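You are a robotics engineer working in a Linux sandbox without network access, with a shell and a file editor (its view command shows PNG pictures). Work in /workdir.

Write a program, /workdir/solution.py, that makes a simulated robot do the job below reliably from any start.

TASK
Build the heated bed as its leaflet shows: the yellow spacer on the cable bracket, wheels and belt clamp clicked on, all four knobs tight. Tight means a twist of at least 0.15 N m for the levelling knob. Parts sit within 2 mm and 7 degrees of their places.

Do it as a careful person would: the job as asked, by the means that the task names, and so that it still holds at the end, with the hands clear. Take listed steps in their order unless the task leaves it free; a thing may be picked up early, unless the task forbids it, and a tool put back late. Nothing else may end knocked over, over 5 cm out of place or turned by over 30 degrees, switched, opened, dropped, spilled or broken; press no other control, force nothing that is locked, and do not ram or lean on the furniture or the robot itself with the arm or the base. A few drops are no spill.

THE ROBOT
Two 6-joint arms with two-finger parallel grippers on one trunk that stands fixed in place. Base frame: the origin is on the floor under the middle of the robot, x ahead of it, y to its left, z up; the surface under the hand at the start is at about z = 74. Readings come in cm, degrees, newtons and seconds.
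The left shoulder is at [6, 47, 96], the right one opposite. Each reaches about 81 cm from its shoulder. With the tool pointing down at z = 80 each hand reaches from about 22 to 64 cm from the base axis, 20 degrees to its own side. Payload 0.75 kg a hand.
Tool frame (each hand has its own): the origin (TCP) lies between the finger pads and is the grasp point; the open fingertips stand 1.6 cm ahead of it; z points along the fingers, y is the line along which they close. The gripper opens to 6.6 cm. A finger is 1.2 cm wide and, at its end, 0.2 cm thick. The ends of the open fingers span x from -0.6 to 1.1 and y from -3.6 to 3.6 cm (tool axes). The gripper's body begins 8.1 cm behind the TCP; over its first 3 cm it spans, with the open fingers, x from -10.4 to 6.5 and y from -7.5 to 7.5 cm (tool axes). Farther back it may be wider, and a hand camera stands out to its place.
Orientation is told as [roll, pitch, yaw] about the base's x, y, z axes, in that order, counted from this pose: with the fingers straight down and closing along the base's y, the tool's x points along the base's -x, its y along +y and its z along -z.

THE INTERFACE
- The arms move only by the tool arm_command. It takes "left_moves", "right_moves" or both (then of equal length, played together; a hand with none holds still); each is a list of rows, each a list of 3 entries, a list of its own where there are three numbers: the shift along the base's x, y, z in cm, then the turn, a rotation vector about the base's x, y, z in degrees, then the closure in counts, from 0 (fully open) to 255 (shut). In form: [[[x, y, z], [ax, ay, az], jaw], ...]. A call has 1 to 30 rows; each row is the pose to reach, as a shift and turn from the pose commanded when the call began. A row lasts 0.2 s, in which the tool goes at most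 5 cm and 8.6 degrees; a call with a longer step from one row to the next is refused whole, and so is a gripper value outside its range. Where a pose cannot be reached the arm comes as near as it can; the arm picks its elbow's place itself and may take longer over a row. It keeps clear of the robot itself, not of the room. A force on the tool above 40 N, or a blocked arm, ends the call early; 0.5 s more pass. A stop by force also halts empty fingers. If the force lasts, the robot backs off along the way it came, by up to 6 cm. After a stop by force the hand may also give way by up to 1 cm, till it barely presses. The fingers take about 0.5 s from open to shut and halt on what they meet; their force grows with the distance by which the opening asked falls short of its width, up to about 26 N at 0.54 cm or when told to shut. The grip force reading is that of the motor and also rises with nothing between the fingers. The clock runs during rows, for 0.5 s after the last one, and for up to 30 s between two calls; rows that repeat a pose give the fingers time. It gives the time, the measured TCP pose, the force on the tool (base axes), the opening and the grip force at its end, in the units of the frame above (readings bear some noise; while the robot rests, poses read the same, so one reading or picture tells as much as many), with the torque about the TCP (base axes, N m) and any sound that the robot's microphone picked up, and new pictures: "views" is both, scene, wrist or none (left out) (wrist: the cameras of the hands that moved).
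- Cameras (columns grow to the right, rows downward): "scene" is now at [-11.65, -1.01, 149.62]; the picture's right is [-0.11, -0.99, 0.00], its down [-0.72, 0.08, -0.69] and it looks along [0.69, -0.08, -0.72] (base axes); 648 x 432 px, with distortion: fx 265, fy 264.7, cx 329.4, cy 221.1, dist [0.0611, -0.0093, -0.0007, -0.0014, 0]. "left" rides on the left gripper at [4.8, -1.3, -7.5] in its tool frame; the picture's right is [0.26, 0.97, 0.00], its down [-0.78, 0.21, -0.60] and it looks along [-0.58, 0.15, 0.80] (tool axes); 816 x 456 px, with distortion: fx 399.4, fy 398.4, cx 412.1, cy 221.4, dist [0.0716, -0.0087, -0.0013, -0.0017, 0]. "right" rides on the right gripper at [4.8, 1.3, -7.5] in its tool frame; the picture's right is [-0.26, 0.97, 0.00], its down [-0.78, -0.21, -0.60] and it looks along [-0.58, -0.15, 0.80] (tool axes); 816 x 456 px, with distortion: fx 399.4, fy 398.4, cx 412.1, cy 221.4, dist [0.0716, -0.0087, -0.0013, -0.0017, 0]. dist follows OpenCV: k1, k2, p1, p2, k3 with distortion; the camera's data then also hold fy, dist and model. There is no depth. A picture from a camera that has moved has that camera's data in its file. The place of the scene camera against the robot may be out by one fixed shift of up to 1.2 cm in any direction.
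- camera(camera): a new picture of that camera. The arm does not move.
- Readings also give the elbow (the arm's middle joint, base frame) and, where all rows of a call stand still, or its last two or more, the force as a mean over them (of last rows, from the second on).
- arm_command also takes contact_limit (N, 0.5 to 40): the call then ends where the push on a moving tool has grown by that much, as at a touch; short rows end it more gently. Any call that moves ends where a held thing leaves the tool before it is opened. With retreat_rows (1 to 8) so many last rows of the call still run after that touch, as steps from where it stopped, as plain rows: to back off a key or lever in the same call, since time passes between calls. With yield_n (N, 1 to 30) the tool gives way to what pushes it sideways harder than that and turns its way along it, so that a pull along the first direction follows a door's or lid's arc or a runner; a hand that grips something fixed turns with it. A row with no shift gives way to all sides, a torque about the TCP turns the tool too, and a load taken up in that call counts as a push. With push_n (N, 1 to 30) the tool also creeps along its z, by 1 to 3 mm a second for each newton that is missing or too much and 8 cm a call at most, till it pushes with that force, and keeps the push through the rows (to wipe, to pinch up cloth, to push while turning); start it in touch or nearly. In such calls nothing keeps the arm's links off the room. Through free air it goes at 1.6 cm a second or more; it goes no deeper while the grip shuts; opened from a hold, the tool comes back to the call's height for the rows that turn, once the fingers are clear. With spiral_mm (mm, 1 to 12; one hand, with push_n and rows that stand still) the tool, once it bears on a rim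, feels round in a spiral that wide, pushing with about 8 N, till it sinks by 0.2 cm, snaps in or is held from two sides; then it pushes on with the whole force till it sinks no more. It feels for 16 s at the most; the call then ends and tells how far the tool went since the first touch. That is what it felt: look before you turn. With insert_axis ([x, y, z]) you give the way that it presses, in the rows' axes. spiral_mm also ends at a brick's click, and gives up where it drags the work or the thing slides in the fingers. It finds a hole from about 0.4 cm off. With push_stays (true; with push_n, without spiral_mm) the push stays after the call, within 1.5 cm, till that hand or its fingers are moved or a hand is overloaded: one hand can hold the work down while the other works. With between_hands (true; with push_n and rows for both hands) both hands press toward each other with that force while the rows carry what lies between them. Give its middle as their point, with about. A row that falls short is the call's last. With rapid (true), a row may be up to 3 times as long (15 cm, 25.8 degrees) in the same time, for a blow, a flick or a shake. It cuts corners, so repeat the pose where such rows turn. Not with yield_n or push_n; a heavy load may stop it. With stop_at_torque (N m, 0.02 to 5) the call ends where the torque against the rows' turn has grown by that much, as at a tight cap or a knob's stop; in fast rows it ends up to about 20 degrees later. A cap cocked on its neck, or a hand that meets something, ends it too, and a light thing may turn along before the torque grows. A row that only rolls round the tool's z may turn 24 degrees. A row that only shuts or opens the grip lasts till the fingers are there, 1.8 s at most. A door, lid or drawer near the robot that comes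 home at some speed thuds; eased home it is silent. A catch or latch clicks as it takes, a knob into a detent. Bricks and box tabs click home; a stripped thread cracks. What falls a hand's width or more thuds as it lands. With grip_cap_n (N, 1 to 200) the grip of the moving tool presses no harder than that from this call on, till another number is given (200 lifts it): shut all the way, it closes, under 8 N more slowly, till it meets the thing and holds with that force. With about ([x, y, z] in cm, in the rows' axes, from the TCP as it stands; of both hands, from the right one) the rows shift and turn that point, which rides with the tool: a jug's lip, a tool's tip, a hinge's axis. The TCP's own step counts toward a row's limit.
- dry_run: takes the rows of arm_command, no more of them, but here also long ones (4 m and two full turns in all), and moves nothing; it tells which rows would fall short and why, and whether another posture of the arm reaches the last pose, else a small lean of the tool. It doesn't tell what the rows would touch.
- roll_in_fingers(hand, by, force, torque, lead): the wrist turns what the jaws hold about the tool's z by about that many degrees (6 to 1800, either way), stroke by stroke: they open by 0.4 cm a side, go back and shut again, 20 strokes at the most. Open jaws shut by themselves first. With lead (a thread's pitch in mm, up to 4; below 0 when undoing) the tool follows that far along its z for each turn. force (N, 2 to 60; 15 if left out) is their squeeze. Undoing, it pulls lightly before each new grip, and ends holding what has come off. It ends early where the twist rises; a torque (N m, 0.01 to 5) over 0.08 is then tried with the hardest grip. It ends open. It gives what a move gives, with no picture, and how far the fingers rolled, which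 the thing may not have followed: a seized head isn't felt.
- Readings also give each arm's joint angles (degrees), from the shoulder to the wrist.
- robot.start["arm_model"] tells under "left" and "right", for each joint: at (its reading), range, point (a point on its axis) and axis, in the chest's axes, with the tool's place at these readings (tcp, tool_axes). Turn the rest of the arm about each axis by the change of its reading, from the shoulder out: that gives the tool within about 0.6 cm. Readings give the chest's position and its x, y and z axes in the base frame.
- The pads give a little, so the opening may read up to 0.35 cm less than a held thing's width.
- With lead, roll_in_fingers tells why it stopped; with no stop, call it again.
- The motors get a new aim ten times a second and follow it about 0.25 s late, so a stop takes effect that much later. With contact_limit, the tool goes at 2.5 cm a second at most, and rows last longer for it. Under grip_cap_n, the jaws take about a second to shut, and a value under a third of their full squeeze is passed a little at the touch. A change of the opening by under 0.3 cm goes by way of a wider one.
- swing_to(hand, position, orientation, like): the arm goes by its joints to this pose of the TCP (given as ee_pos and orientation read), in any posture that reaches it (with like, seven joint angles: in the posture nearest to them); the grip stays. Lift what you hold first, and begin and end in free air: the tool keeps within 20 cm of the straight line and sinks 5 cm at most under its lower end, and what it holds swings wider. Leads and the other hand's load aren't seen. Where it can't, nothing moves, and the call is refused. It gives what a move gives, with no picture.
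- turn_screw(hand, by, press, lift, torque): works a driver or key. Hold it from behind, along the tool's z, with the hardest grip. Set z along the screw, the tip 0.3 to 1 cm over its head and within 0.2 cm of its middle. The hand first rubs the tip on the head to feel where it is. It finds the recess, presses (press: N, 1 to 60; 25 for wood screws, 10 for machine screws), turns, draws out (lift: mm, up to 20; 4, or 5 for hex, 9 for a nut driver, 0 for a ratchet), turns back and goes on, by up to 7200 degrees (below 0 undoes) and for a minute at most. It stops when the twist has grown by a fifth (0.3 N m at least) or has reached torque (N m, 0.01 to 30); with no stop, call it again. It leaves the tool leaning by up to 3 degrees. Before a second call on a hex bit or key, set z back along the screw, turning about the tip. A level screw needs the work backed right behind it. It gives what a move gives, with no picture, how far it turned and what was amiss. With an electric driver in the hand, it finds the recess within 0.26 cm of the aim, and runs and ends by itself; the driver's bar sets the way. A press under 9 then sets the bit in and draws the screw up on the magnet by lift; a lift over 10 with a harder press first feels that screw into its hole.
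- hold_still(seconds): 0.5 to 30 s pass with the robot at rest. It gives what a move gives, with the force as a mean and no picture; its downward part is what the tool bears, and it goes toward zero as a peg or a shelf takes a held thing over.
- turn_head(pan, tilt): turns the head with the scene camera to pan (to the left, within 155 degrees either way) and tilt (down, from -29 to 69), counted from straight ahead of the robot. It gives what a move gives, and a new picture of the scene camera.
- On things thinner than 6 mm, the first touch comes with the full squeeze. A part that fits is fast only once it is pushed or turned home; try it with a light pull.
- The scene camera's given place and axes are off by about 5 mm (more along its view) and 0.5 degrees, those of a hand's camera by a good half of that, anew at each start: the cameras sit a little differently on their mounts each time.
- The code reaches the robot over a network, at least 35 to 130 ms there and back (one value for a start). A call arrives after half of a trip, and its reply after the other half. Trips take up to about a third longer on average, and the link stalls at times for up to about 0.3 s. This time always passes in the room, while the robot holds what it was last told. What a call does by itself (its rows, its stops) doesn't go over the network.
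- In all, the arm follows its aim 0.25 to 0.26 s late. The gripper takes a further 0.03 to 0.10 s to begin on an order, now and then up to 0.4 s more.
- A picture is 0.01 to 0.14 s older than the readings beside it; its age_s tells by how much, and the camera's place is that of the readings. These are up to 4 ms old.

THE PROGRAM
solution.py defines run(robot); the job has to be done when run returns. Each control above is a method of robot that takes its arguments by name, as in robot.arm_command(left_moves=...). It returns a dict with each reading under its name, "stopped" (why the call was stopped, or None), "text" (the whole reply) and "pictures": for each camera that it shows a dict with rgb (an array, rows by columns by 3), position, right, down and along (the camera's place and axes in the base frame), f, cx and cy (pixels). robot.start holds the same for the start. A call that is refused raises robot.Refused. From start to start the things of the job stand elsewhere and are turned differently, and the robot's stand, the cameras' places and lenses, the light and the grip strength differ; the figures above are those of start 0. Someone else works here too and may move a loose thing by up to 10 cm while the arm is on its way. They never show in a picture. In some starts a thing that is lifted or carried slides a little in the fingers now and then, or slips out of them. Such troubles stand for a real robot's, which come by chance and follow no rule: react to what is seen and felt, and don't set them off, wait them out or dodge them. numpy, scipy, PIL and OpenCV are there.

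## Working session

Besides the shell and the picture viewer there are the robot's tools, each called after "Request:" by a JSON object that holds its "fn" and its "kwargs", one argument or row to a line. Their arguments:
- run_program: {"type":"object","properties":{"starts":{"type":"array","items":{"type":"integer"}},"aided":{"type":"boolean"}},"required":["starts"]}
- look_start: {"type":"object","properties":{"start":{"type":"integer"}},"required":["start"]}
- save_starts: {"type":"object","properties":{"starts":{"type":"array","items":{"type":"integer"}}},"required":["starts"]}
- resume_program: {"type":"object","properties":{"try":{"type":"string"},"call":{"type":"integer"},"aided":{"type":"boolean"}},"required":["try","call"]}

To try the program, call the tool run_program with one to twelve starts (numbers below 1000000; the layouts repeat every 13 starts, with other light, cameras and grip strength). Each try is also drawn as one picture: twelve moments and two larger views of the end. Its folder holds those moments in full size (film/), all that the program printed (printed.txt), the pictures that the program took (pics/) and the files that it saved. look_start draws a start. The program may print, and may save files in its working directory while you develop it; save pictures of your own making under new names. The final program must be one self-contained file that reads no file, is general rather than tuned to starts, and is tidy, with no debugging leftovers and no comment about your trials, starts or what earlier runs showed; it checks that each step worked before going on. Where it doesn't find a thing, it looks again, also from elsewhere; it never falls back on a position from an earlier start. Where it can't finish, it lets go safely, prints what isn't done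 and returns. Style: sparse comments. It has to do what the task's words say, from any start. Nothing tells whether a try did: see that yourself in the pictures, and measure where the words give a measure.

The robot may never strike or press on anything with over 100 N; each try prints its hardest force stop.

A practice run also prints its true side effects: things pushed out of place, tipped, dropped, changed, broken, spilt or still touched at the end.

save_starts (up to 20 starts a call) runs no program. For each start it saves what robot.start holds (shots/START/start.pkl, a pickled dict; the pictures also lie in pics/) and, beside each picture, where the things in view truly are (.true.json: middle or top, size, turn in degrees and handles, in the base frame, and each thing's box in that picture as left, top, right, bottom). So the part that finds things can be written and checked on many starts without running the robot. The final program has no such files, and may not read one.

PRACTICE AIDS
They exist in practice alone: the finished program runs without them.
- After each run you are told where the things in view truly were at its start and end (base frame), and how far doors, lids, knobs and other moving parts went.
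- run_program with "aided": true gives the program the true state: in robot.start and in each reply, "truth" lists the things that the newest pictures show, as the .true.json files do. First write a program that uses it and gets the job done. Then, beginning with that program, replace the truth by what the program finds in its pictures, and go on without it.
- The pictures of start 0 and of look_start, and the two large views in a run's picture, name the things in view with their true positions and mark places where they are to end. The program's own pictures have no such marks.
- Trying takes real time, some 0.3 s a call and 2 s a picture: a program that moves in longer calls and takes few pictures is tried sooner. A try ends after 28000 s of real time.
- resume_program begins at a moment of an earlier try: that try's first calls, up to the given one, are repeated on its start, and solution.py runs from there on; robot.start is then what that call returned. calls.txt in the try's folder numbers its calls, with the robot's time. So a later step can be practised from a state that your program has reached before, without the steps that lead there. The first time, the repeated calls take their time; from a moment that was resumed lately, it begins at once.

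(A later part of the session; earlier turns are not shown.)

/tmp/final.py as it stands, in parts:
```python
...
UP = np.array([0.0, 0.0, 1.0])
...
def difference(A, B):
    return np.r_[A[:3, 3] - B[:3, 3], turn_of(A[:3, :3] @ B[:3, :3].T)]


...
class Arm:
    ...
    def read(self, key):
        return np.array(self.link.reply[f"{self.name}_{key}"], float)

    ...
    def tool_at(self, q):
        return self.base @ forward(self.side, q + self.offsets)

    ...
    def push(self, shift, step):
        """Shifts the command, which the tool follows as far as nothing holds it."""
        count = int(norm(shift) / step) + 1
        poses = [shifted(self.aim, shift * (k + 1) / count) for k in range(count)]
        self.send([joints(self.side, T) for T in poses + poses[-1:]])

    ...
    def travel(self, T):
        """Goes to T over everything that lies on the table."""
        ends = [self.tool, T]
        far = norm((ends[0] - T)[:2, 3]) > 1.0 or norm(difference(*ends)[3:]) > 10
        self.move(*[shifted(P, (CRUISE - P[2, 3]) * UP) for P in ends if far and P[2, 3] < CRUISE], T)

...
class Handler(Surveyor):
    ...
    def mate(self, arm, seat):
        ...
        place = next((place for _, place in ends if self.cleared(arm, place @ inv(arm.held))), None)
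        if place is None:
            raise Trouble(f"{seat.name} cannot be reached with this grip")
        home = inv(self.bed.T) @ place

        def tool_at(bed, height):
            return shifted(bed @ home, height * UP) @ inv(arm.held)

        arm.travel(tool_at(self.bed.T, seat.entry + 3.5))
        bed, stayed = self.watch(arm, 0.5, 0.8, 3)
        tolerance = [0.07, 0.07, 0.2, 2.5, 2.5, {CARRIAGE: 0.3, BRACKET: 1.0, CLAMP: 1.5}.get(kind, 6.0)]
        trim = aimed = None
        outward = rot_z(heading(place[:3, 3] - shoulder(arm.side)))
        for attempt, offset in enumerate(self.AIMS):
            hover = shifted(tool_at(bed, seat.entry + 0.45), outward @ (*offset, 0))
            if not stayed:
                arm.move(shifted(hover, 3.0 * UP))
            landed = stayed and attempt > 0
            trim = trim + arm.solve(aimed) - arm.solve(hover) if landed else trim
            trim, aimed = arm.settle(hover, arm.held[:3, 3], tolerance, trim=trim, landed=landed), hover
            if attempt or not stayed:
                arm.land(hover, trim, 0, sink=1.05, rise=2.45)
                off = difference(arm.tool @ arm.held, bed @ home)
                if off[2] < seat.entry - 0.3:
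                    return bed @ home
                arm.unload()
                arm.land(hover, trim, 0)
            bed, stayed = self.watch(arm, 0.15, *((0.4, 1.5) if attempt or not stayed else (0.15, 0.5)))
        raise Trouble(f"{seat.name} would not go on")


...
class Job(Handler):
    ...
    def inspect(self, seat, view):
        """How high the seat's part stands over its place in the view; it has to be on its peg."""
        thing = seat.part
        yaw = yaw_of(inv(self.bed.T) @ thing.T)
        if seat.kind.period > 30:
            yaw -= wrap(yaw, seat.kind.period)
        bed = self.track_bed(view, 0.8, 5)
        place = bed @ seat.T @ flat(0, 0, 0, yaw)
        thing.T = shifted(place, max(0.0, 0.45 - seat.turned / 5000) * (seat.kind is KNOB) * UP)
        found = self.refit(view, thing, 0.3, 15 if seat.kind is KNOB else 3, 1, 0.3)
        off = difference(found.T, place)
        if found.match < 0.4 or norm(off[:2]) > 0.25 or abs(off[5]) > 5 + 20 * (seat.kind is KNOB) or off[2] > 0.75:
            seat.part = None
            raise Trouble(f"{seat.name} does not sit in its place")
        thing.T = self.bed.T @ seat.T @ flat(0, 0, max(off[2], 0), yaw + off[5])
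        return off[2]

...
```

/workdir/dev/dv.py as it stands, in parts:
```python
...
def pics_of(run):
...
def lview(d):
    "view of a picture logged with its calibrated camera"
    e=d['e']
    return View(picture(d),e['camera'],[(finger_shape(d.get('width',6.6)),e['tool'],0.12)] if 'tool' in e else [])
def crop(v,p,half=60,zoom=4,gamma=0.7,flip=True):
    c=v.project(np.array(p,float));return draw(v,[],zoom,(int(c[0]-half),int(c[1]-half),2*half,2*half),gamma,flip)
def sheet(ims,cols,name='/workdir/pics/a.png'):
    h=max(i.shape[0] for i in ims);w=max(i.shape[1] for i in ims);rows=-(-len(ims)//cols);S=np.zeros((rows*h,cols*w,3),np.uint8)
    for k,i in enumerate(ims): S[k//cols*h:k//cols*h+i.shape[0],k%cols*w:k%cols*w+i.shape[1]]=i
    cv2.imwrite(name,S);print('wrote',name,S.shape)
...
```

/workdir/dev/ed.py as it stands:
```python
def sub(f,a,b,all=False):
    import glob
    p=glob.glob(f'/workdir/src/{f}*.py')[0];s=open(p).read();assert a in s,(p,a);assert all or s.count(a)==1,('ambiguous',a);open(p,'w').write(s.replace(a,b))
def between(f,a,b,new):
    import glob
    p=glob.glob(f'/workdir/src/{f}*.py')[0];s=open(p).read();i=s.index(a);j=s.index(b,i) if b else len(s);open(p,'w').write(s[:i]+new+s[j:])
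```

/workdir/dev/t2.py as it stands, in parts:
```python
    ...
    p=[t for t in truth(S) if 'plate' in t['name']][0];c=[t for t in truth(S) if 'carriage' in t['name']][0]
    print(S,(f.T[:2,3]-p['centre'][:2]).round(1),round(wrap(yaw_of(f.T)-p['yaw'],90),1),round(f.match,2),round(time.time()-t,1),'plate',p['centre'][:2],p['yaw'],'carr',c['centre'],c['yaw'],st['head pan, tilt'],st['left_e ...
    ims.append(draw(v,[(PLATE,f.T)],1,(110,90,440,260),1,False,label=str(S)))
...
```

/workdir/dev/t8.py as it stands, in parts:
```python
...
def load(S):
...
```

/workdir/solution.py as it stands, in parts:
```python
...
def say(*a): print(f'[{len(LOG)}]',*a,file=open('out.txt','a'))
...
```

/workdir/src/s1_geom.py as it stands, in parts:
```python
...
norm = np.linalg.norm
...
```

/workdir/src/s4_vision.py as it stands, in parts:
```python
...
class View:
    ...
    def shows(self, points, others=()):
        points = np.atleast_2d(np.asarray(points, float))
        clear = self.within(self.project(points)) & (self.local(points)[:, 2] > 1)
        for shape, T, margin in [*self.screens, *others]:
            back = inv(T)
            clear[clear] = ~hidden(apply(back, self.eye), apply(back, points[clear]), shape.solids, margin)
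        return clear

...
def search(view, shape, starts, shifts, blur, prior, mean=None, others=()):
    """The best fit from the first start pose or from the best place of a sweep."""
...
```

```bash
cd /workdir/dev; cat > v1.py <<'EOF'
from replay import *
P=[d for d in pics_of('031_start65') if 750<d['i']<830 and d['cam']!='scene']
ims=[]
for d in P:
    v=lview(d);p=np.array([44.7,0.4,76.7])
    if v.shows(p).all() and norm(v.eye-p)<40:
        im=crop(v,p,60,3);cv2.putText(im,str(d['i']),(3,14),0,0.5,(0,255,255),1);ims.append(im)
print(len(ims));sheet(ims[:12],4)
L=pickle.load(open('/workdir/runs/031_start65/log.pkl','rb'))
for k in range(745,752): print(k,L[k]['name'],L[k]['r'].get('right_ee_pos'),L[k]['r'].get('right_width'),L[k]['r'].get('heard'),L[k]['r'].get('stopped'),L[k]['r'].get('t'))
EOF
python3 v1.py; cd ..; grep -h -B6 "left the tool" runs/02[5-8]_start*/out.txt runs/031*/out.txt | grep -E "MOUNT|ASIDE|gripped|STOPPED" | cut -c1-130
```

```text
14
wrote /workdir/pics/a.png (1080, 1440, 3)
745 camera None None None None None
746 arm_command [59.46, -7.12, 76.03] 6.57 None None 1322.0
747 arm_command [59.59, -6.94, 76.07] 4.46 None None 1323.3
748 arm_command [59.6, -7.01, 78.58] 4.46 None None 1324.5
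749 arm_command [47.72, 3.32, 83.17] 0.0 None stopped in row 9 (right hand): the held thing left the tool; the commanded pose is now the measured one 1326.8
750 arm_command [48.07, 2.99, 83.16] 1.5 None None 1328.2
751 arm_command [27.18, -52.72, 96.36] 6.58 None None 1332.6
[329] STOPPED arm_command stopped in row 4 (left hand): the held thing left the tool; the commanded pose is now the measured one
[512] MOUNT knob 1 left lean 0 [28.26 -1.91 75.  ] 3 t 924.1
[517]   gripped 4.47 tips [-0.03 -0.12 -0.05]
[518] STOPPED arm_command stopped in row 4 (left hand): the held thing left the tool; the commanded pose is now the measured one
[401] MOUNT knob 2 right lean 0 [ 55.09 -21.95  74.7 ] 2 t 764.6
[405]   gripped 4.46 tips [0.15 0.22 0.05]
[406] STOPPED arm_command stopped in row 4 (right hand): the held thing left the tool; the commanded pose is now the measured one
[88] ASIDE knob left lean 0 skew 0 w 4.65 [26.74  5.84 74.7 ] -> [49.6 21.4 74. ] 6 t 168.1
[93]   gripped 4.46 tips [ 0.01 -0.15 -0.06]
[94] STOPPED arm_command stopped in row 3 (left hand): the held thing left the tool; the commanded pose is now the measured one
[412] MOUNT wheel 3 right lean 0 [ 57.84 -25.13  74.5 ] 6 t 767.4
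[418]   gripped 2.18 tips [ 0.17  0.11 -0.02]
[421] STOPPED arm_command stopped in row 2 (right hand): the held thing left the tool; the commanded pose is now the measured one
[871] MOUNT knob 4 left lean 0 [30.88  6.77 75.  ] 2 t 1719.6
[876]   gripped 4.48 tips [ 0.04 -0.22  0.12]
[877] STOPPED arm_command stopped in row 3 (left hand): the held thing left the tool; the commanded pose is now the measured one
[152] MOUNT the yellow spacer left lean 0 [31.72  0.06 75.05] 7 t 292.2
[156]   gripped 1.48 tips [-0.14 -0.14  0.01]
[158] STOPPED arm_command stopped in row 1 (left hand): the held thing left the tool; the commanded pose is now the measured one
[261]   gripped 2.51 tips [ 0.06 -0.1   0.04]
[266] STOPPED arm_command stopped in row 4 (left hand): the held thing left the tool; the commanded pose is now the measured one
[260]   gripped 2.52 tips [ 0.07  0.05 -0.08]
[266] STOPPED arm_command stopped in row 4 (left hand): the held thing left the tool; the commanded pose is now the measured one
[743] ASIDE knob right lean 30 skew 0 w 4.65 [60.39 -7.48 74.7 ] -> [35.8 14.2 74.3] 58 t 1303.9
[748]   gripped 4.46 tips [0.27 0.35 0.32]
[750] STOPPED arm_command stopped in row 9 (right hand): the held thing left the tool; the commanded pose is now the measured one
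```

View /workdir/pics/a.png

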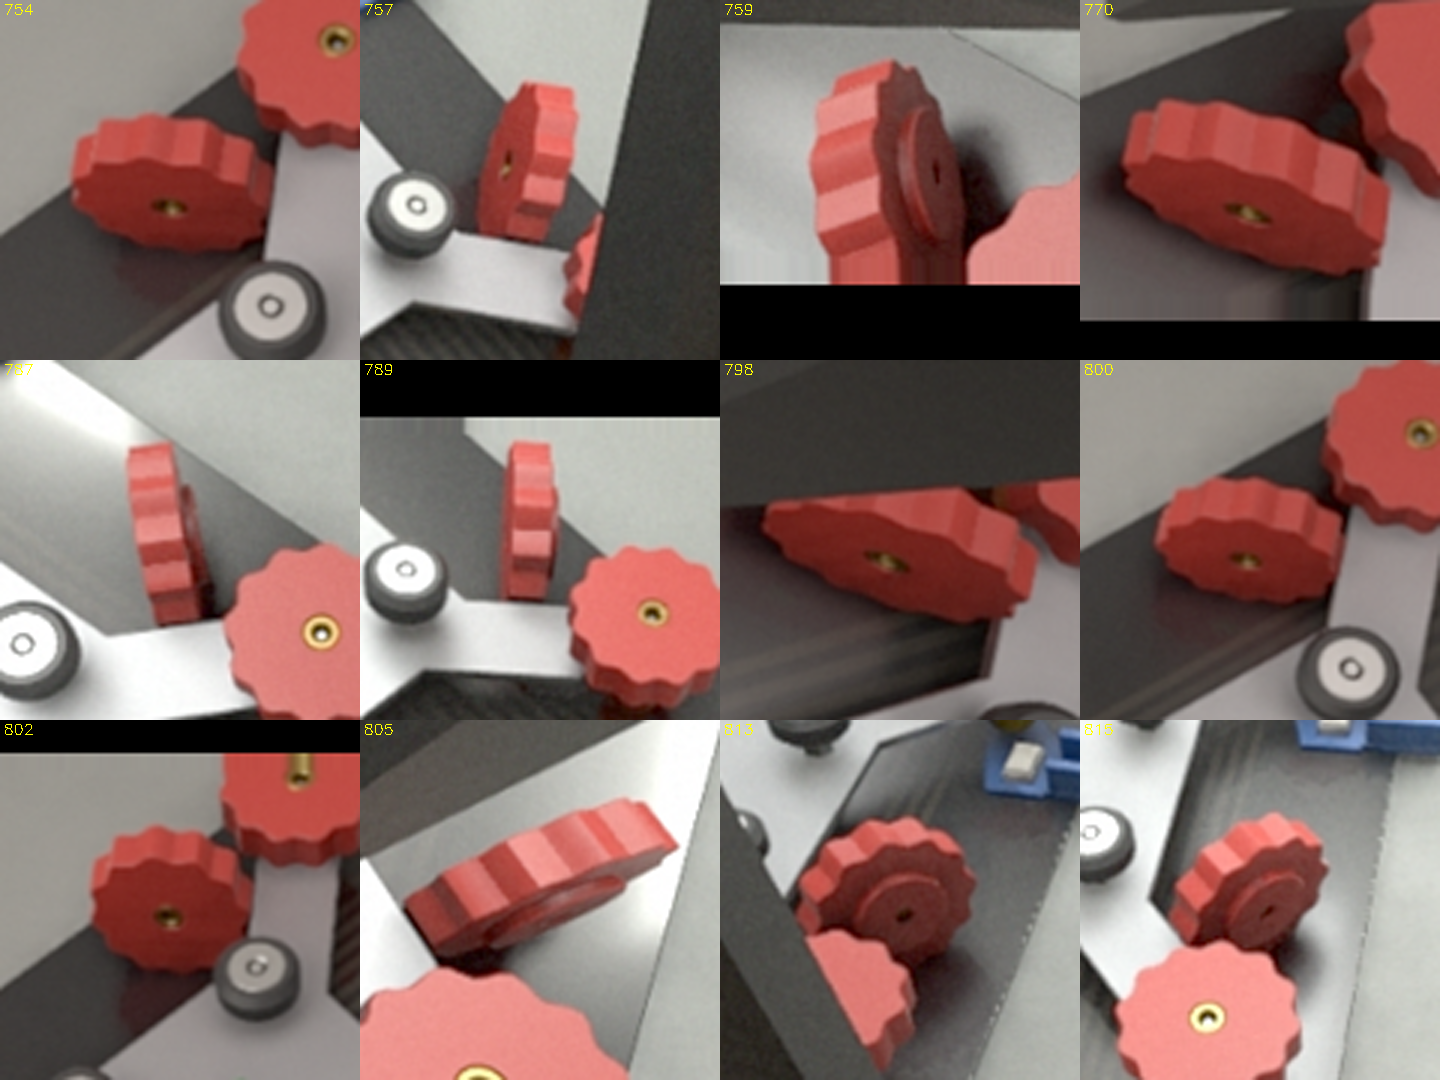

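```bash
cd /workdir; ls -l --time-style=+%H:%M runs/031_start62/start.pkl runs/031_start*/log.pkl | awk '{print $6,$7}' | tr '\n' ' '; echo; for s in 62 64; do echo == $s; grep -B14 -A14 "left the tool; the commanded pose is now the measured one t" runs/031_start$s/out.txt | cut -c1-170; done
```

```text
10:26 runs/031_start62/log.pkl 09:41 runs/031_start62/start.pkl 10:24 runs/031_start63/log.pkl 10:27 runs/031_start64/log.pkl 10:30 runs/031_start65/log.pkl 10:26 runs/031_start66/log.pkl 10:23 runs/031_start67/log.pkl 10:25 runs/031_start68/log.pkl 10:27 runs/031_start69/log.pkl 10:22 runs/031_start70/log.pkl 10:28 runs/031_start71/log.pkl 10:27 runs/031_start72/log.pkl 10:27 runs/031_start73/log.pkl 
== 62
[248]   lowered [-0.09 -0.05  0.52  0.17 -0.06  0.22] [1.4 0.5 3.1]
[249]   lowered [-0.07 -0.06 -0.09  0.17 -0.06  0.12] [-1.7 -2.4  9.7]
[253]   bed [-0.01  0.03  0.02  0.04 -0.08  0.06] 0.56 976
[253]  SEAT the yellow spacer [-0.08 -0.07  0.04  1.35 -0.59 -0.11] 0.82 44 t 494.5
[253] MOUNT the carriage left lean 5 [52.37 22.55 75.99] 11 t 494.5
[256]   track carriage [ 0.03  0.02 -0.04 -0.15  0.1  -0.09] 0.79 233
[258]   track carriage [ 0.03 -0.02  0.06  0.01 -0.04  0.12] 0.72 205
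[259]    land [-0.16 -0.24 -0.04 -0.07  0.62 -0.09] 1.5 [ 0.   -0.12  0.09 -0.76 -0.23  0.  ]
[260]    land [ 0.03 -0.07  0.01  0.33  0.01 -0.58] 0.5 [ 0.   -0.08  0.18  0.   -0.11  0.  ]
[261]   gripped 2.51 tips [ 0.06 -0.1   0.04]
[264]   load [ 0.04  0.    0.02  0.12 -0.17  0.12] 0.57 0 [0.57, 0.57, 0.37, 0.16, 0.52, 0.51, 0.52, 0.11, 0.0, 0.0]
[264]   bed [-0.04 -0.11 -0.04 -0.14 -0.06 -0.03] 0.82 75
[265]    land [-0.23 -0.02 -0.02  0.06  0.21 -0.29] 3.4 [ 0.    0.04 -0.11 -0.55 -0.16  0.41]
[266] STOPPED arm_command stopped in row 4 (left hand): the held thing left the tool; the commanded pose is now the measured one
[266] TROUBLE the left arm stopped: stopped in row 4 (left hand): the held thing left the tool; the commanded pose is now the measured one t 523.9
[272]   bed [0.04 0.02 0.01 0.32 0.14 0.1 ] 0.55 409
[272]    guess [38.8 -2.  75.5] 0.76338285
[272]    guess [82.  -9.8 75.5] 0.37454304
[272]    guess [29.8 17.2 75.5] 0.365936
[272]    guess [ 46.  -39.8  75.5] 0.34348077
[272]    guess [83.2 13.  75.5] 0.33058643
[272]    guess [85.6 16.6 75.5] 0.31994694
[272]    guess [ 31.6 -42.2  75.5] 0.31150672
[272]    guess [71.8 47.8 75.5] 0.30800664
[272]    guess [ 43.6 -36.2  75.5] 0.30644253
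[272]    guess [ 59.2 -31.4  75.5] 0.30547863
[272]    guess [29.8 29.2 75.5] 0.3032546
[272]    guess [26.2 49.  75.5] 0.29793826
[272]    guess [26.8 20.2 75.5] 0.2938339
== 64
[247]    land [-0.04 -0.02 -0.02  0.3   0.07 -0.28] 0.7 [ 0.   -0.04  0.02  0.   -0.05  0.  ]
[248]   peck 1 [-0.05  0.02  2.6   0.2   0.04 -0.19] [ 0.9 -1.6  3.3] IN
[249]   lowered [-0.06  0.04  0.66  0.22 -0.04 -0.21] [ 1.  -0.9  2.7]
[250]   lowered [-0.06  0.03  0.07  0.12 -0.06 -0.12] [-0.9  0.1 10.3]
[254]   bed [ 0.01  0.03  0.   -0.03 -0.07  0.15] 0.87 739
[254]  SEAT orange spacer 3 [-0.07  0.06  0.25 -0.28 -0.63 -0.01] 0.83 58 t 479.0
[254] MOUNT the carriage left lean 0 [39.38 29.45 76.45] 6 t 479.0
[256]   track carriage [-0.02 -0.04 -0.04 -0.28  0.23 -0.  ] 0.8 200
[258]   track carriage [ 0.01  0.03  0.04 -0.09  0.05 -0.21] 0.71 201
[259]    land [ 0.07  0.07 -0.08  0.19  0.37  0.4 ] 0.8 [ 0.   -0.15  0.03  0.    0.16  0.  ]
[260]   gripped 2.52 tips [ 0.07  0.05 -0.08]
[263]   load [-0.    0.   -0.02  0.21  0.16 -0.96] 0.66 0 [0.66, 0.65, 0.33, 0.23, 0.61, 0.22, 0.0, 0.0, 0.0, 0.0]
[265]   bed [-0.04 -0.03 -0.01 -0.14 -0.11  0.  ] 0.79 297
[266] STOPPED arm_command stopped in row 4 (left hand): the held thing left the tool; the commanded pose is now the measured one
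[266] TROUBLE the left arm stopped: stopped in row 4 (left hand): the held thing left the tool; the commanded pose is now the measured one t 497.5
[271]   bed [ 0.02  0.02 -0.   -0.05  0.02 -0.04] 0.45 629
[271]    guess [38.8  3.4 75.5] 0.6850729
[271]    guess [ 29.8 -29.   75.5] 0.39529806
[271]    guess [29.8 24.4 75.5] 0.37577772
[271]    guess [ 41.2 -16.4  75.5] 0.33912596
[271]    guess [30.4 20.2 75.5] 0.3362445
[271]    guess [52.6 58.  75.5] 0.32666224
[271]    guess [83.2 11.8 75.5] 0.32143646
[271]    guess [87.4 -9.8 75.5] 0.31672162
[271]    guess [85.6 16.  75.5] 0.3150761
[271]    guess [ 34.6 -29.6  75.5] 0.3138839
[271]    guess [ 37.6 -14.6  75.5] 0.28017968
[271]    guess [26.2 19.6 75.5] 0.27927926
[271]    guess [ 26.8 -26.   75.5] 0.27882582
```

```bash
cd /workdir; echo == 65; sed -n '/^\[155\]/,/^\[197\]/p' runs/031_start65/out.txt | cut -c1-170 | tail -12; echo == 71; grep -B62 -A3 "TROUBLE" runs/031_start71/out.txt | grep -E "MOUNT|peck|TROUBLE|load|SURV" | cut -c1-150;  echo == 72; grep -B6 -A2 "TROUBLE" runs/031_start72/out.txt | cut -c1-170; echo == 73;  grep -B3 -A2 "TROUBLE" runs/031_start73/out.txt | cut -c1-170
```

```text
== 65
[182]    guess [32.2  7.6 75.5] 0.26975393
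[182]    guess [38.2  1.  75.5] 0.26922283
[182]    guess [76.   4.  75.5] 0.2641248
[182]    guess [ 62.8 -31.4  75.5] 0.2601592
[182]    guess [ 46.6 -32.   75.5] 0.2598969
[182]    guess [44.8 41.2 75.5] 0.25911713
[182]    guess [27.4 38.8 75.5] 0.25880575
[182]    guess [ 28.  -14.   75.5] 0.2525692
[182]    guess [ 49.6 -17.   75.5] 0.25253764
[184]  carriage? [45.4 32.8 75. ] [(0.81, 434), (0.36, 432), (0.81, 434), (0.36, 432)]
[195] SURVEY car[45.5 32.5] ora[27.8 13.3] whe[ 34.5 -13. ] whe[ 43.6 -26.2] whe[ 50.1 -24.7] whe[ 43.6 -12.3] bel[ 54.8 -28.9] kno[ 26.2 -23.8] kno[60.4 -7.5] kno[ 24.7 
[197] MOUNT orange spacer 3 left lean 0 [27.78 13.26 75.2 ] 13 t 402.8
== 71
[340]   peck 4 [ 0.19  0.24  1.03  0.57 -0.16 -0.61] [1.  1.3 6.8] BLOCKED
[343]   load [-0.    0.   -0.   -0.08 -0.07 -0.05] 0.81 0 [0.81, 0.81, 0.76, 0.75, 0.76, 0.76, 0.75, 0.74, 0.72, 0.21]
[347]   peck 5 [-0.04  0.17  1.03  0.37  0.19 -0.65] [-5.9 -9.1  8.3] BLOCKED
[350]   load [-0.   -0.    0.    0.03 -0.2   0.02] 0.82 0 [0.82, 0.82, 0.77, 0.77, 0.77, 0.77, 0.76, 0.75, 0.73, 0.23]
[355]   peck 6 [ 0.03  0.    0.86 -0.01 -0.34 -0.43] [0.1 1.1 2.7] BLOCKED
[358]   load [ 0.   -0.    0.    0.02  0.16  0.01] 0.82 0 [0.82, 0.82, 0.76, 0.76, 0.77, 0.77, 0.76, 0.75, 0.73, 0.23]
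[361]   peck 7 [ 0.23  0.32  1.02  0.73 -0.85 -0.43] [3.5 4.6 7. ] BLOCKED
[364]   load [-0.   -0.   -0.    0.03 -0.04  0.02] 0.82 0 [0.82, 0.81, 0.76, 0.76, 0.76, 0.76, 0.76, 0.75, 0.73, 0.23]
[369]   peck 8 [-0.01  0.2   1.04  0.42  0.15 -0.61] [-1.6 -2.4  6.3] BLOCKED
[372]   load [-0.   -0.    0.   -0.02 -0.03 -0.01] 0.81 0 [0.81, 0.81, 0.76, 0.76, 0.76, 0.76, 0.75, 0.75, 0.72, 0.25]
[375]   peck 9 [-0.03  0.28  1.03  0.71  0.11 -0.86] [4.8 4.5 8.1] BLOCKED
[378]   load [-0.   -0.   -0.    0.03 -0.13  0.02] 0.83 0 [0.83, 0.82, 0.77, 0.77, 0.77, 0.78, 0.76, 0.75, 0.73, 0.24]
[383]   peck 10 [-0.16 -0.07  1.06 -0.    0.34 -0.51] [-1.7 -2.2  5.3] BLOCKED
[386]   load [0.   0.   0.   0.01 0.08 0.01] 0.82 0 [0.81, 0.82, 0.76, 0.76, 0.76, 0.76, 0.75, 0.74, 0.72, 0.23]
[389]   peck 11 [-0.01 -0.15  1.06 -0.25  0.07 -0.68] [ 0.4 -0.9  5.8] BLOCKED
[392]   load [ 0.    0.   -0.   -0.01  0.08 -0.  ] 0.82 0 [0.82, 0.82, 0.76, 0.76, 0.76, 0.77, 0.75, 0.75, 0.72, 0.23]
[394]   peck 12 [ 0.38  0.08  1.03  0.18 -0.85 -0.32] [0.2 0.  7.3] BLOCKED
[397]   load [-0.    0.    0.   -0.09 -0.14 -0.06] 0.82 0 [0.82, 0.82, 0.77, 0.77, 0.77, 0.77, 0.76, 0.76, 0.73, 0.23]
[399]   peck 13 [ 0.33  0.16  1.04  0.14 -0.67 -0.47] [2.7 2.2 5.2] BLOCKED
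[402]   load [-0.    0.    0.    0.01  0.01  0.  ] 0.82 0 [0.82, 0.82, 0.76, 0.76, 0.77, 0.77, 0.76, 0.75, 0.72, 0.23]
[402] TROUBLE wheel 1 would not go on t 777.3
[410]   load [-0.03 -0.   -0.01  0.55 -1.99  0.35] 0.59 0 [0.58, 0.59, 0.53, 0.53, 0.53, 0.53, 0.52, 0.52, 0.5, 0.17]
== 72
[150]   track bracket [ 0.12 -0.29  0.02  0.03 -0.74  0.64] 0.7 103
[151]    land [ 0.07 -0.7   0.62 -0.43 -0.54 -0.3 ] 5.4 [-0.38  0.13  0.56 -0.03  0.38 -0.02]
[152]    land [ 0.22  0.29  0.1   0.02 -0.09  0.23] 2.0 [ 0.   -0.03  0.19  1.07 -0.35 -0.4 ]
[153]    land [ 0.43 -0.21  1.05 -0.83 -0.45 -0.19] 7.4 [ 0.    0.5   0.66  0.   -0.11  0.  ]
[154]    land [ 0.13 -0.05  0.07 -0.79  0.31  0.27] 0.9 [ 0.   -0.13  0.31  0.    0.07  0.  ]
[155]   gripped 0.0 tips [ 0.39 -0.2   0.31]
[155] TROUBLE the fingers missed the bracket t 306.4
[161]   bed [-0.03 -0.05  0.02  0.05  0.05  0.05] 0.56 866
[161]    guess [53.8 21.4 75.5] 0.7152153
--
[751]  SEAT knob 4 [ 0.09  0.04  0.5   0.17  0.92 -0.59] 0.71 141 t 1519.4
[752]    land [-0.01  0.09 -0.08 -0.05 -0.31  0.56] 0.7 [ 0.   -0.12  0.11  0.    0.16  0.  ]
[755]   turned 690 False Tz 0.11 tips [-0.18 -0.21  0.46] 4.55
[757]   creep [-0.16 -0.56  0.91  0.04 -0.33  1.24] [0.06 0.6 ]
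[758]   bed [ 0.24 -0.06 -0.02 -0.4   0.31  1.57] 0.07 137
[758]   bed [-1.28 -0.83  0.01 -0.13  0.12  1.6 ] 0.22 94
[758] TROUBLE the plate is not where it was seen t 1535.0
[765]   bed [ 0.54 -0.09  0.05 -0.2  -0.24  0.05] 0.66 1341
[770] SURVEY kno[ 56.2 -28.2] missing []
== 73
[751]  SEAT knob 3 [ 0.1   0.08  0.22 -0.6   0.11 -1.08] 0.77 140 t 1445.3
[770] ASIDE knob right lean 0 skew 0 w 4.65 [ 42.16 -25.94  74.7 ] -> [29.2  4.  74.3] 22 t 1445.3
[773]   track knob [  1.67   0.3   -0.06   0.38  -0.84 -12.38] 0.11 142
[773] TROUBLE the knob is not where it was seen t 1459.0
[779]   bed [-0.07  0.04  0.03 -0.02  0.22  0.04] 0.71 1356
[782] SURVEY kno[ 48.7 -25.5] missing []
```

```bash
cd /workdir; f() { grep -v guess runs/031_start$1/out.txt | awk -F'[][]' -v a=$2 -v b=$3 '$2>=a && $2<=b' | cut -c1-${4:-150}; }; echo == 65; f 65 160 177; echo == 71; grep -E "MOUNT|TROUBLE|ASIDE" runs/031_start71/out.txt | sed -n 8,14p;  f 71 305 341; echo; f 71 430 470 | grep -E "MOUNT|peck|pressed"; echo == 72; f 72 140 151; f 72 160 200 | grep -E "SURVEY|MOUNT|ASIDE|grip"; echo == 62; f 62 273 310 | grep -E "SURVEY|MOUNT|ASIDE|grip|peck|SEAT|carriage"
```

```text
== 65
[160]    land [-0.08 -0.1   0.16  0.13 -0.22 -0.  ] 1.3 [ 0.    0.16 -0.01  0.   -0.1   0.  ]
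[161]    land [-0.12 -0.04  0.02  0.2  -0.15 -0.  ] 0.7 [ 0.    0.07 -0.08  0.   -0.1   0.  ]
[162]   gripped 1.41 tips [-0.03 -0.14  0.13]
[166]   load [-0.06 -0.04 -0.16 -0.84 -0.6   0.49] 0.65 0 [0.65, 0.49, 0.63, 0.44, 0.57, 0.14, 0.55, 0.22, 0.0, 0.0]
[166]   bed [ 0.17 -0.06 -0.02 -0.15 -0.09 -0.11] 0.79 524
[167]    land [-0.04 -0.18 -0.17 -0.14  0.07  0.02] 2.8 [ 0.   -0.4   0.25 -0.72  0.15  0.  ]
[168]    land [ 0.01  0.01 -0.1   0.33 -0.09 -0.29] 0.6 [ 0.   -0.16 -0.01  0.    0.13  0.  ]
[169]   load [-0.   -0.01  0.    0.29 -0.25 -0.17] 0.66 0 [0.66, 0.65, 0.62, 0.16, 0.58, 0.25, 0.54, 0.13, 0.35, 0.11]
[169]   bed [ 0.01  0.01 -0.04 -0.08 -0.08  0.01] 0.78 429
[169]    land [-0.   -0.01 -0.09 -0.11  0.06 -0.2 ] 0.5 [ 0.   -0.16  0.06  0.    0.03  0.  ]
[170]   peck 1 [-0.01 -0.02  2.68 -0.28 -0.04 -0.11] [ 0.9 -1.9  1.7] IN
[171]   lowered [-0.06  0.1   0.58 -0.28 -0.03 -0.23] [ 0.1 -1.3  3.4]
[172]   lowered [-0.05  0.08  0.08 -0.36 -0.09 -0.23] [-1.6  2.6 12. ]
[176]   bed [ 0.02 -0.03  0.01 -0.12 -0.1   0.06] 0.79 816
[176]  SEAT orange spacer 3 [-0.15  0.22  0.3  -1.02 -1.07 -0.11] 0.77 62 t 358.1
[176] TROUBLE orange spacer 3 does not sit in its place t 358.1
== 71
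[221] MOUNT orange spacer 3 right lean -15 [ 28.34 -26.86  74.9 ] 36 t 399.7
[255] MOUNT the carriage left lean 0 [39.39 30.51 76.45] 5 t 467.2
[280] MOUNT wheel 2 right lean 5 [ 47.27 -20.19  74.5 ] 12 t 518.4
[301] MOUNT wheel 1 right lean -15 [ 46.14 -14.34  74.5 ] 42 t 562.0
[402] TROUBLE wheel 1 would not go on t 777.3
[432] MOUNT wheel 1 right lean -15 [ 45.93 -16.26  74.5 ] 45 t 842.0
[458] MOUNT wheel 3 right lean 0 [ 57.92 -25.17  74.5 ] 8 t 898.0
[305]    land [-0.23 -0.13  0.08  0.09  0.55 -0.44] 1.5 [ 0.    0.18 -0.33  0.   -0.38  0.  ]
[306]    land [ 0.02  0.14 -0.16  0.51  0.16 -0.52] 1.3 [ 0.   -0.2   0.13  0.    0.26  0.  ]
[307]    land [-0.1   0.07  0.09  0.51  0.16 -0.53] 1.0 [ 0.    0.13 -0.1  -0.32 -0.07  0.  ]
[308]   gripped 2.24 tips [-0.14  0.16  0.16]
[311]   load [-0.07  0.13  0.03 -0.19 -0.05 -0.11] 0.81 0 [0.81, 0.13, 0.76, 0.09, 0.76, 0.12, 0.75, 0.11, 0.72, 0.12]
[311]   bed [ 0.13 -0.16 -0.05 -0.43 -0.21  0.17] 0.74 454
[312]    land [ 0.25 -0.21  0.12 -0.29 -0.05 -0.34] 4.7 [ 0.    0.14 -0.03  0.91 -0.13  0.  ]
[313]    land [ 0.11  0.05  0.09  0.29  0.36 -0.39] 1.8 [ 0.   -0.    0.13  0.14  0.13  0.  ]
[314]    land [ 0.03  0.04  0.06  0.26  0.58 -0.44] 0.8 [0.   0.01 0.08 0.   0.03 0.  ]
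[315]   load [ 0.   -0.   -0.    0.06  0.05  0.04] 0.81 0 [0.81, 0.81, 0.75, 0.75, 0.76, 0.76, 0.75, 0.73, 0.72, 0.23]
[315]   bed [ 0.01 -0.06 -0.04 -0.46 -0.25  0.01] 0.71 384
[315]    land [ 0.02  0.1   0.05  0.36  0.65 -0.47] 1.5 [ 0.   -0.03  0.12 -0.13  0.12  0.  ]
[316]    land [-0.05 -0.13 -0.42 -0.11  0.83 -0.68] 2.9 [ 0.   -0.28 -0.18  0.    0.1   0.  ]
[317]    land [-0.05 -0.02 -0.    0.14  0.64 -0.7 ] 0.8 [ 0.   -0.    0.02  0.   -0.14  0.  ]
[318]   peck 1 [-0.01  0.04  0.72  0.33  0.57 -0.72] [1.5 1.9 2.2] BLOCKED
[321]   load [-0.    0.    0.   -0.12 -0.18 -0.08] 0.81 0 [0.81, 0.81, 0.76, 0.76, 0.77, 0.76, 0.76, 0.75, 0.72, 0.26]
[321]   bed [-0.01  0.04 -0.03 -0.37 -0.28  0.04] 0.71 394
[321]    land [ 0.03  0.09  0.28  0.21  0.48 -0.7 ] 2.0 [ 0.    0.16  0.18  0.   -0.11  0.  ]
[322]    land [-0.11 -0.03 -0.24 -0.01  0.76 -0.76] 2.1 [ 0.   -0.18 -0.07 -0.22 -0.01  0.  ]
[323]    land [ 0.03 -0.06  0.09 -0.23  0.43 -0.64] 1.1 [ 0.    0.1  -0.02  0.18 -0.15  0.  ]
[324]    land [-0.05 -0.09 -0.19 -0.2   0.53 -0.73] 1.8 [ 0.   -0.1  -0.13  0.   -0.04  0.  ]
[325]    land [ 0.02  0.04  0.26 -0.11  0.49 -0.61] 1.5 [ 0.    0.19  0.09  0.   -0.15  0.  ]
[326]   peck 2 [ 0.02  0.03  0.74 -0.2   0.52 -0.63] [-0.3 -1.1  4.5] BLOCKED
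[329]   load [ 0.   -0.    0.    0.04 -0.    0.03] 0.82 0 [0.82, 0.82, 0.76, 0.76, 0.77, 0.77, 0.76, 0.74, 0.73, 0.24]
[329]   bed [ 0.01  0.03 -0.03 -0.58 -0.17  0.06] 0.71 384
[329]    land [ 0.03  0.19  0.21  0.35  0.44 -0.56] 2.9 [ 0.    0.05  0.21 -0.24  0.16  0.  ]
[330]    land [-0.08 -0.11 -0.39 -0.65  0.91 -0.53] 2.9 [ 0.   -0.3  -0.08  0.   -0.04  0.  ]
[331]    land [-0.   -0.   -0.14 -0.22  0.65 -0.56] 0.8 [ 0.   -0.16  0.06  0.    0.05  0.  ]
[332]   peck 3 [ 0.02 -0.02  0.93  0.43  0.1  -0.67] [ 0.9 -0.1  2.9] BLOCKED
[335]   load [ 0.   -0.    0.    0.01  0.08  0.01] 0.81 0 [0.81, 0.81, 0.75, 0.75, 0.76, 0.76, 0.75, 0.74, 0.72, 0.22]
[335]   bed [-0.01 -0.01 -0.03 -0.52 -0.19  0.  ] 0.7 391
[335]    land [-0.1  -0.03  0.37  0.23  0.38 -0.69] 2.4 [ 0.    0.42 -0.13 -0.17 -0.4   0.  ]
[336]    land [ 0.1   0.08  0.09  0.32  0.04 -0.57] 1.9 [0.   0.03 0.06 0.   0.23 0.  ]
[337]    land [-0.06 -0.11 -0.13  0.07  0.23 -0.56] 1.9 [ 0.   -0.01 -0.2   0.   -0.09  0.  ]
[338]    land [-0.07 -0.11 -0.11  0.07  0.23 -0.56] 2.0 [ 0.    0.01 -0.19  0.   -0.13  0.  ]
[339]    land [ 0.02  0.02  0.14  0.23  0.07 -0.57] 0.8 [ 0.    0.12  0.01  0.   -0.03  0.  ]
[340]   peck 4 [ 0.19  0.24  1.03  0.57 -0.16 -0.61] [1.  1.3 6.8] BLOCKED

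[432] MOUNT wheel 1 right lean -15 [ 45.93 -16.26  74.5 ] 45 t 842.0
[452]   peck 1 [-0.01 -0.01  0.57 -0.33 -0.14 -0.26] [-2.1 -2.1  1.4] IN
[458] MOUNT wheel 3 right lean 0 [ 57.92 -25.17  74.5 ] 8 t 898.0
== 72
[143]   bed [ 0.01  0.04  0.04  0.1   0.02 -0.  ] 0.56 840
[148] ASIDE bracket left lean 35 skew 0 w 2.6 [62.75  6.88 74.7 ] -> [40.74 28.85 74.  ] 106 t 287.9
[150]   track bracket [ 0.12 -0.29  0.02  0.03 -0.74  0.64] 0.7 103
[151]    land [ 0.07 -0.7   0.62 -0.43 -0.54 -0.3 ] 5.4 [-0.38  0.13  0.56 -0.03  0.38 -0.02]
[189] SURVEY car[53.4 21.3] bra[64.3  7.9] yel[ 63.7 -20.9] ora[60.9 -3.6] ora[ 65.2 -30.3] ora[ 50.  -40.2] whe[ 67.  -14.4] whe[ 65.7 -39.3] whe[ 50
[191] ASIDE bracket left lean 35 skew 0 w 2.6 [64.27  7.95 74.7 ] -> [39.54 27.65 74.  ] 119 t 382.9
[195]   gripped 2.48 tips [ 0.16 -0.18  0.35]
== 62
[274]  carriage? [38.8 -2.  75. ] [(0.21, 341), (0.79, 354), (0.29, 344), (0.79, 354)]
[295] SURVEY car[37.6 -1.5] whe[ 35.9 -25.6] whe[ 29.8 -39.2] whe[ 47.4 -43.3] whe[ 50.6 -33.6] bel[ 70.8 -35.6] kno[ 45.1 -27.2] kno[ 55.5 -40.7] kno
[295] MOUNT the carriage right lean 0 [37.59 -1.5  78.52] 6 t 575.7
[298]   track carriage [ 0.04 -0.01 -0.01  0.06 -0.06 -0.03] 0.78 226
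[300]   track carriage [-0.02 -0.01  0.03 -0.01 -0.03 -0.  ] 0.77 195
[302]   gripped 2.51 tips [-0.06  0.06  0.07]
```

```bash
cd /workdir; cat > dev/pk2.py <<'EOF'
import re,glob,collections,numpy as np
ENT={'bracket':3.3,'yellow':3.0,'orange':3.3,'carriage':1.5,'wheel':1.0,'clamp':0.7,'knob':1.1}
R=collections.defaultdict(list)
for f in sorted(glob.glob('runs/02[78]_start*/out.txt')+glob.glob('runs/031_start*/out.txt')):
    for l in open(f):
        m=re.search(r'MOUNT (.*?) (left|right)',l)
        if m: k=[n for n in ENT if n in m[1]][0]
        m=re.search(r'peck (\d+) \[(.*?)\] \[(.*?)\] (\w+)',l)
        if m:
            o=[float(x) for x in m[2].split()];F=[float(x) for x in m[3].split()]
            R[k].append((o[2]-ENT[k],F[2],np.hypot(*o[:2]),int(m[1])))
bins=np.array([-2,-.6,-.5,-.4,-.3,-.25,-.2,-.15,-.1,-.05,0,.05,.1,.2,2])
print(bins)
for k,v in R.items():
    v=np.array(v);i=np.digitize(v[:,0],bins)-1
    print(k.ljust(9),' '.join(f'{(i==b).sum():3d}' for b in range(len(bins)-1)),'| F',' '.join(f'{np.median(v[i==b,1]):.0f}' if (i==b).any() else '-' for b in range(len(bins)-1)),'max',v[:,3].max())
EOF
python3 dev/pk2.py; grep -h "SEAT" runs/02[78]_start*/out.txt runs/031_start*/out.txt | grep spacer | python3 -c "
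import sys,re,numpy as np
v=np.array([[float(x) for x in re.search(r'\[([^\[\]]*)\] [\d.]+ \d+',l)[1].split()] for l in sys.stdin]);d=np.hypot(v[:,0],v[:,1]);print(len(d),np.percentile(d,[50,90,97,99,100]),np.percentile(v[:,2],[1,50,90,99,100]))"
```

```text
[-2.   -0.6  -0.5  -0.4  -0.3  -0.25 -0.2  -0.15 -0.1  -0.05  0.    0.05
  0.1   0.2   2.  ]
bracket    15   4  10   7   3   2   1   0   1   0   0   0   0   0 | F 2 2 3 3 6 6 1 - 6 - - - - - max 4.0
orange     37  46  21   5   0   0   1   1   1   1   1   3   2   0 | F 2 2 2 3 - - 3 8 6 12 7 12 10 - max 3.0
yellow     12  13   7   4   0   0   0   0   2   0   0   1   0   0 | F 2 2 2 2 - - - - 7 - - 10 - - max 2.0
carriage    3  20   6   7   0   1   0   0   1   4   7   1   0   0 | F 1 1 0 1 - 2 - - 7 8 9 3 - - max 5.0
wheel      25  62  39  18   2   1   0   1   6   2  10   2   0   0 | F 2 2 2 2 3 2 - 3 5 4 7 6 - - max 13.0
clamp      10  17   8   1   2   0   0   2   1   2   0   0   0   0 | F 3 3 2 3 3 - - 9 6 8 - - - - max 5.0
knob       48  73  15   6   1   0   0   1   4   4   0   1   1   0 | F 5 4 2 5 2 - - 8 5 7 - 10 8 - max 3.0
145 [0.08544004 0.13601471 0.16415848 0.20855827 0.26627054] [0.0188 0.2    0.286  0.3856 0.4   ]
```

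```bash
cd /workdir/dev && python3 - <<'EOF'
from ed import *
sub('s8','''                off = difference(arm.tool @ arm.held, bed @ home)
                say('  peck', attempt, off, arm.read('force'), 'IN' if off[2] < seat.entry - 0.3 else 'BLOCKED')
                if off[2] < seat.entry - 0.3:
                    return bed @ home
''','''                if 0.08 < sunk() <= 0.3:
                    arm.push(-0.4 * UP, 0.2)
                say('  peck', attempt, difference(arm.tool @ arm.held, bed @ home), arm.read('force'), 'IN' if sunk() > 0.3 else 'BLOCKED')
                if sunk() > 0.3:
                    return bed @ home
''')
sub('s8','''        arm.travel(tool_at(self.bed.T, seat.entry + 3.5))
''','''        def sunk():
            return seat.entry - (arm.tool @ arm.held - bed @ home)[2, 3]

        arm.travel(tool_at(self.bed.T, seat.entry + 3.5))
''')
sub('s9','norm(off[:2]) > 0.25 or','norm(off[:2]) > 0.35 or')
EOF
cd /workdir; python3 dev/final.py solution.py && python3 -m py_compile solution.py && mkdir -p dev/old/src_032 && cp src/*.py dev/old/src_032/ && cp solution.py dev/old/final_032.py
```

```text
unused def run
2048 lines
```

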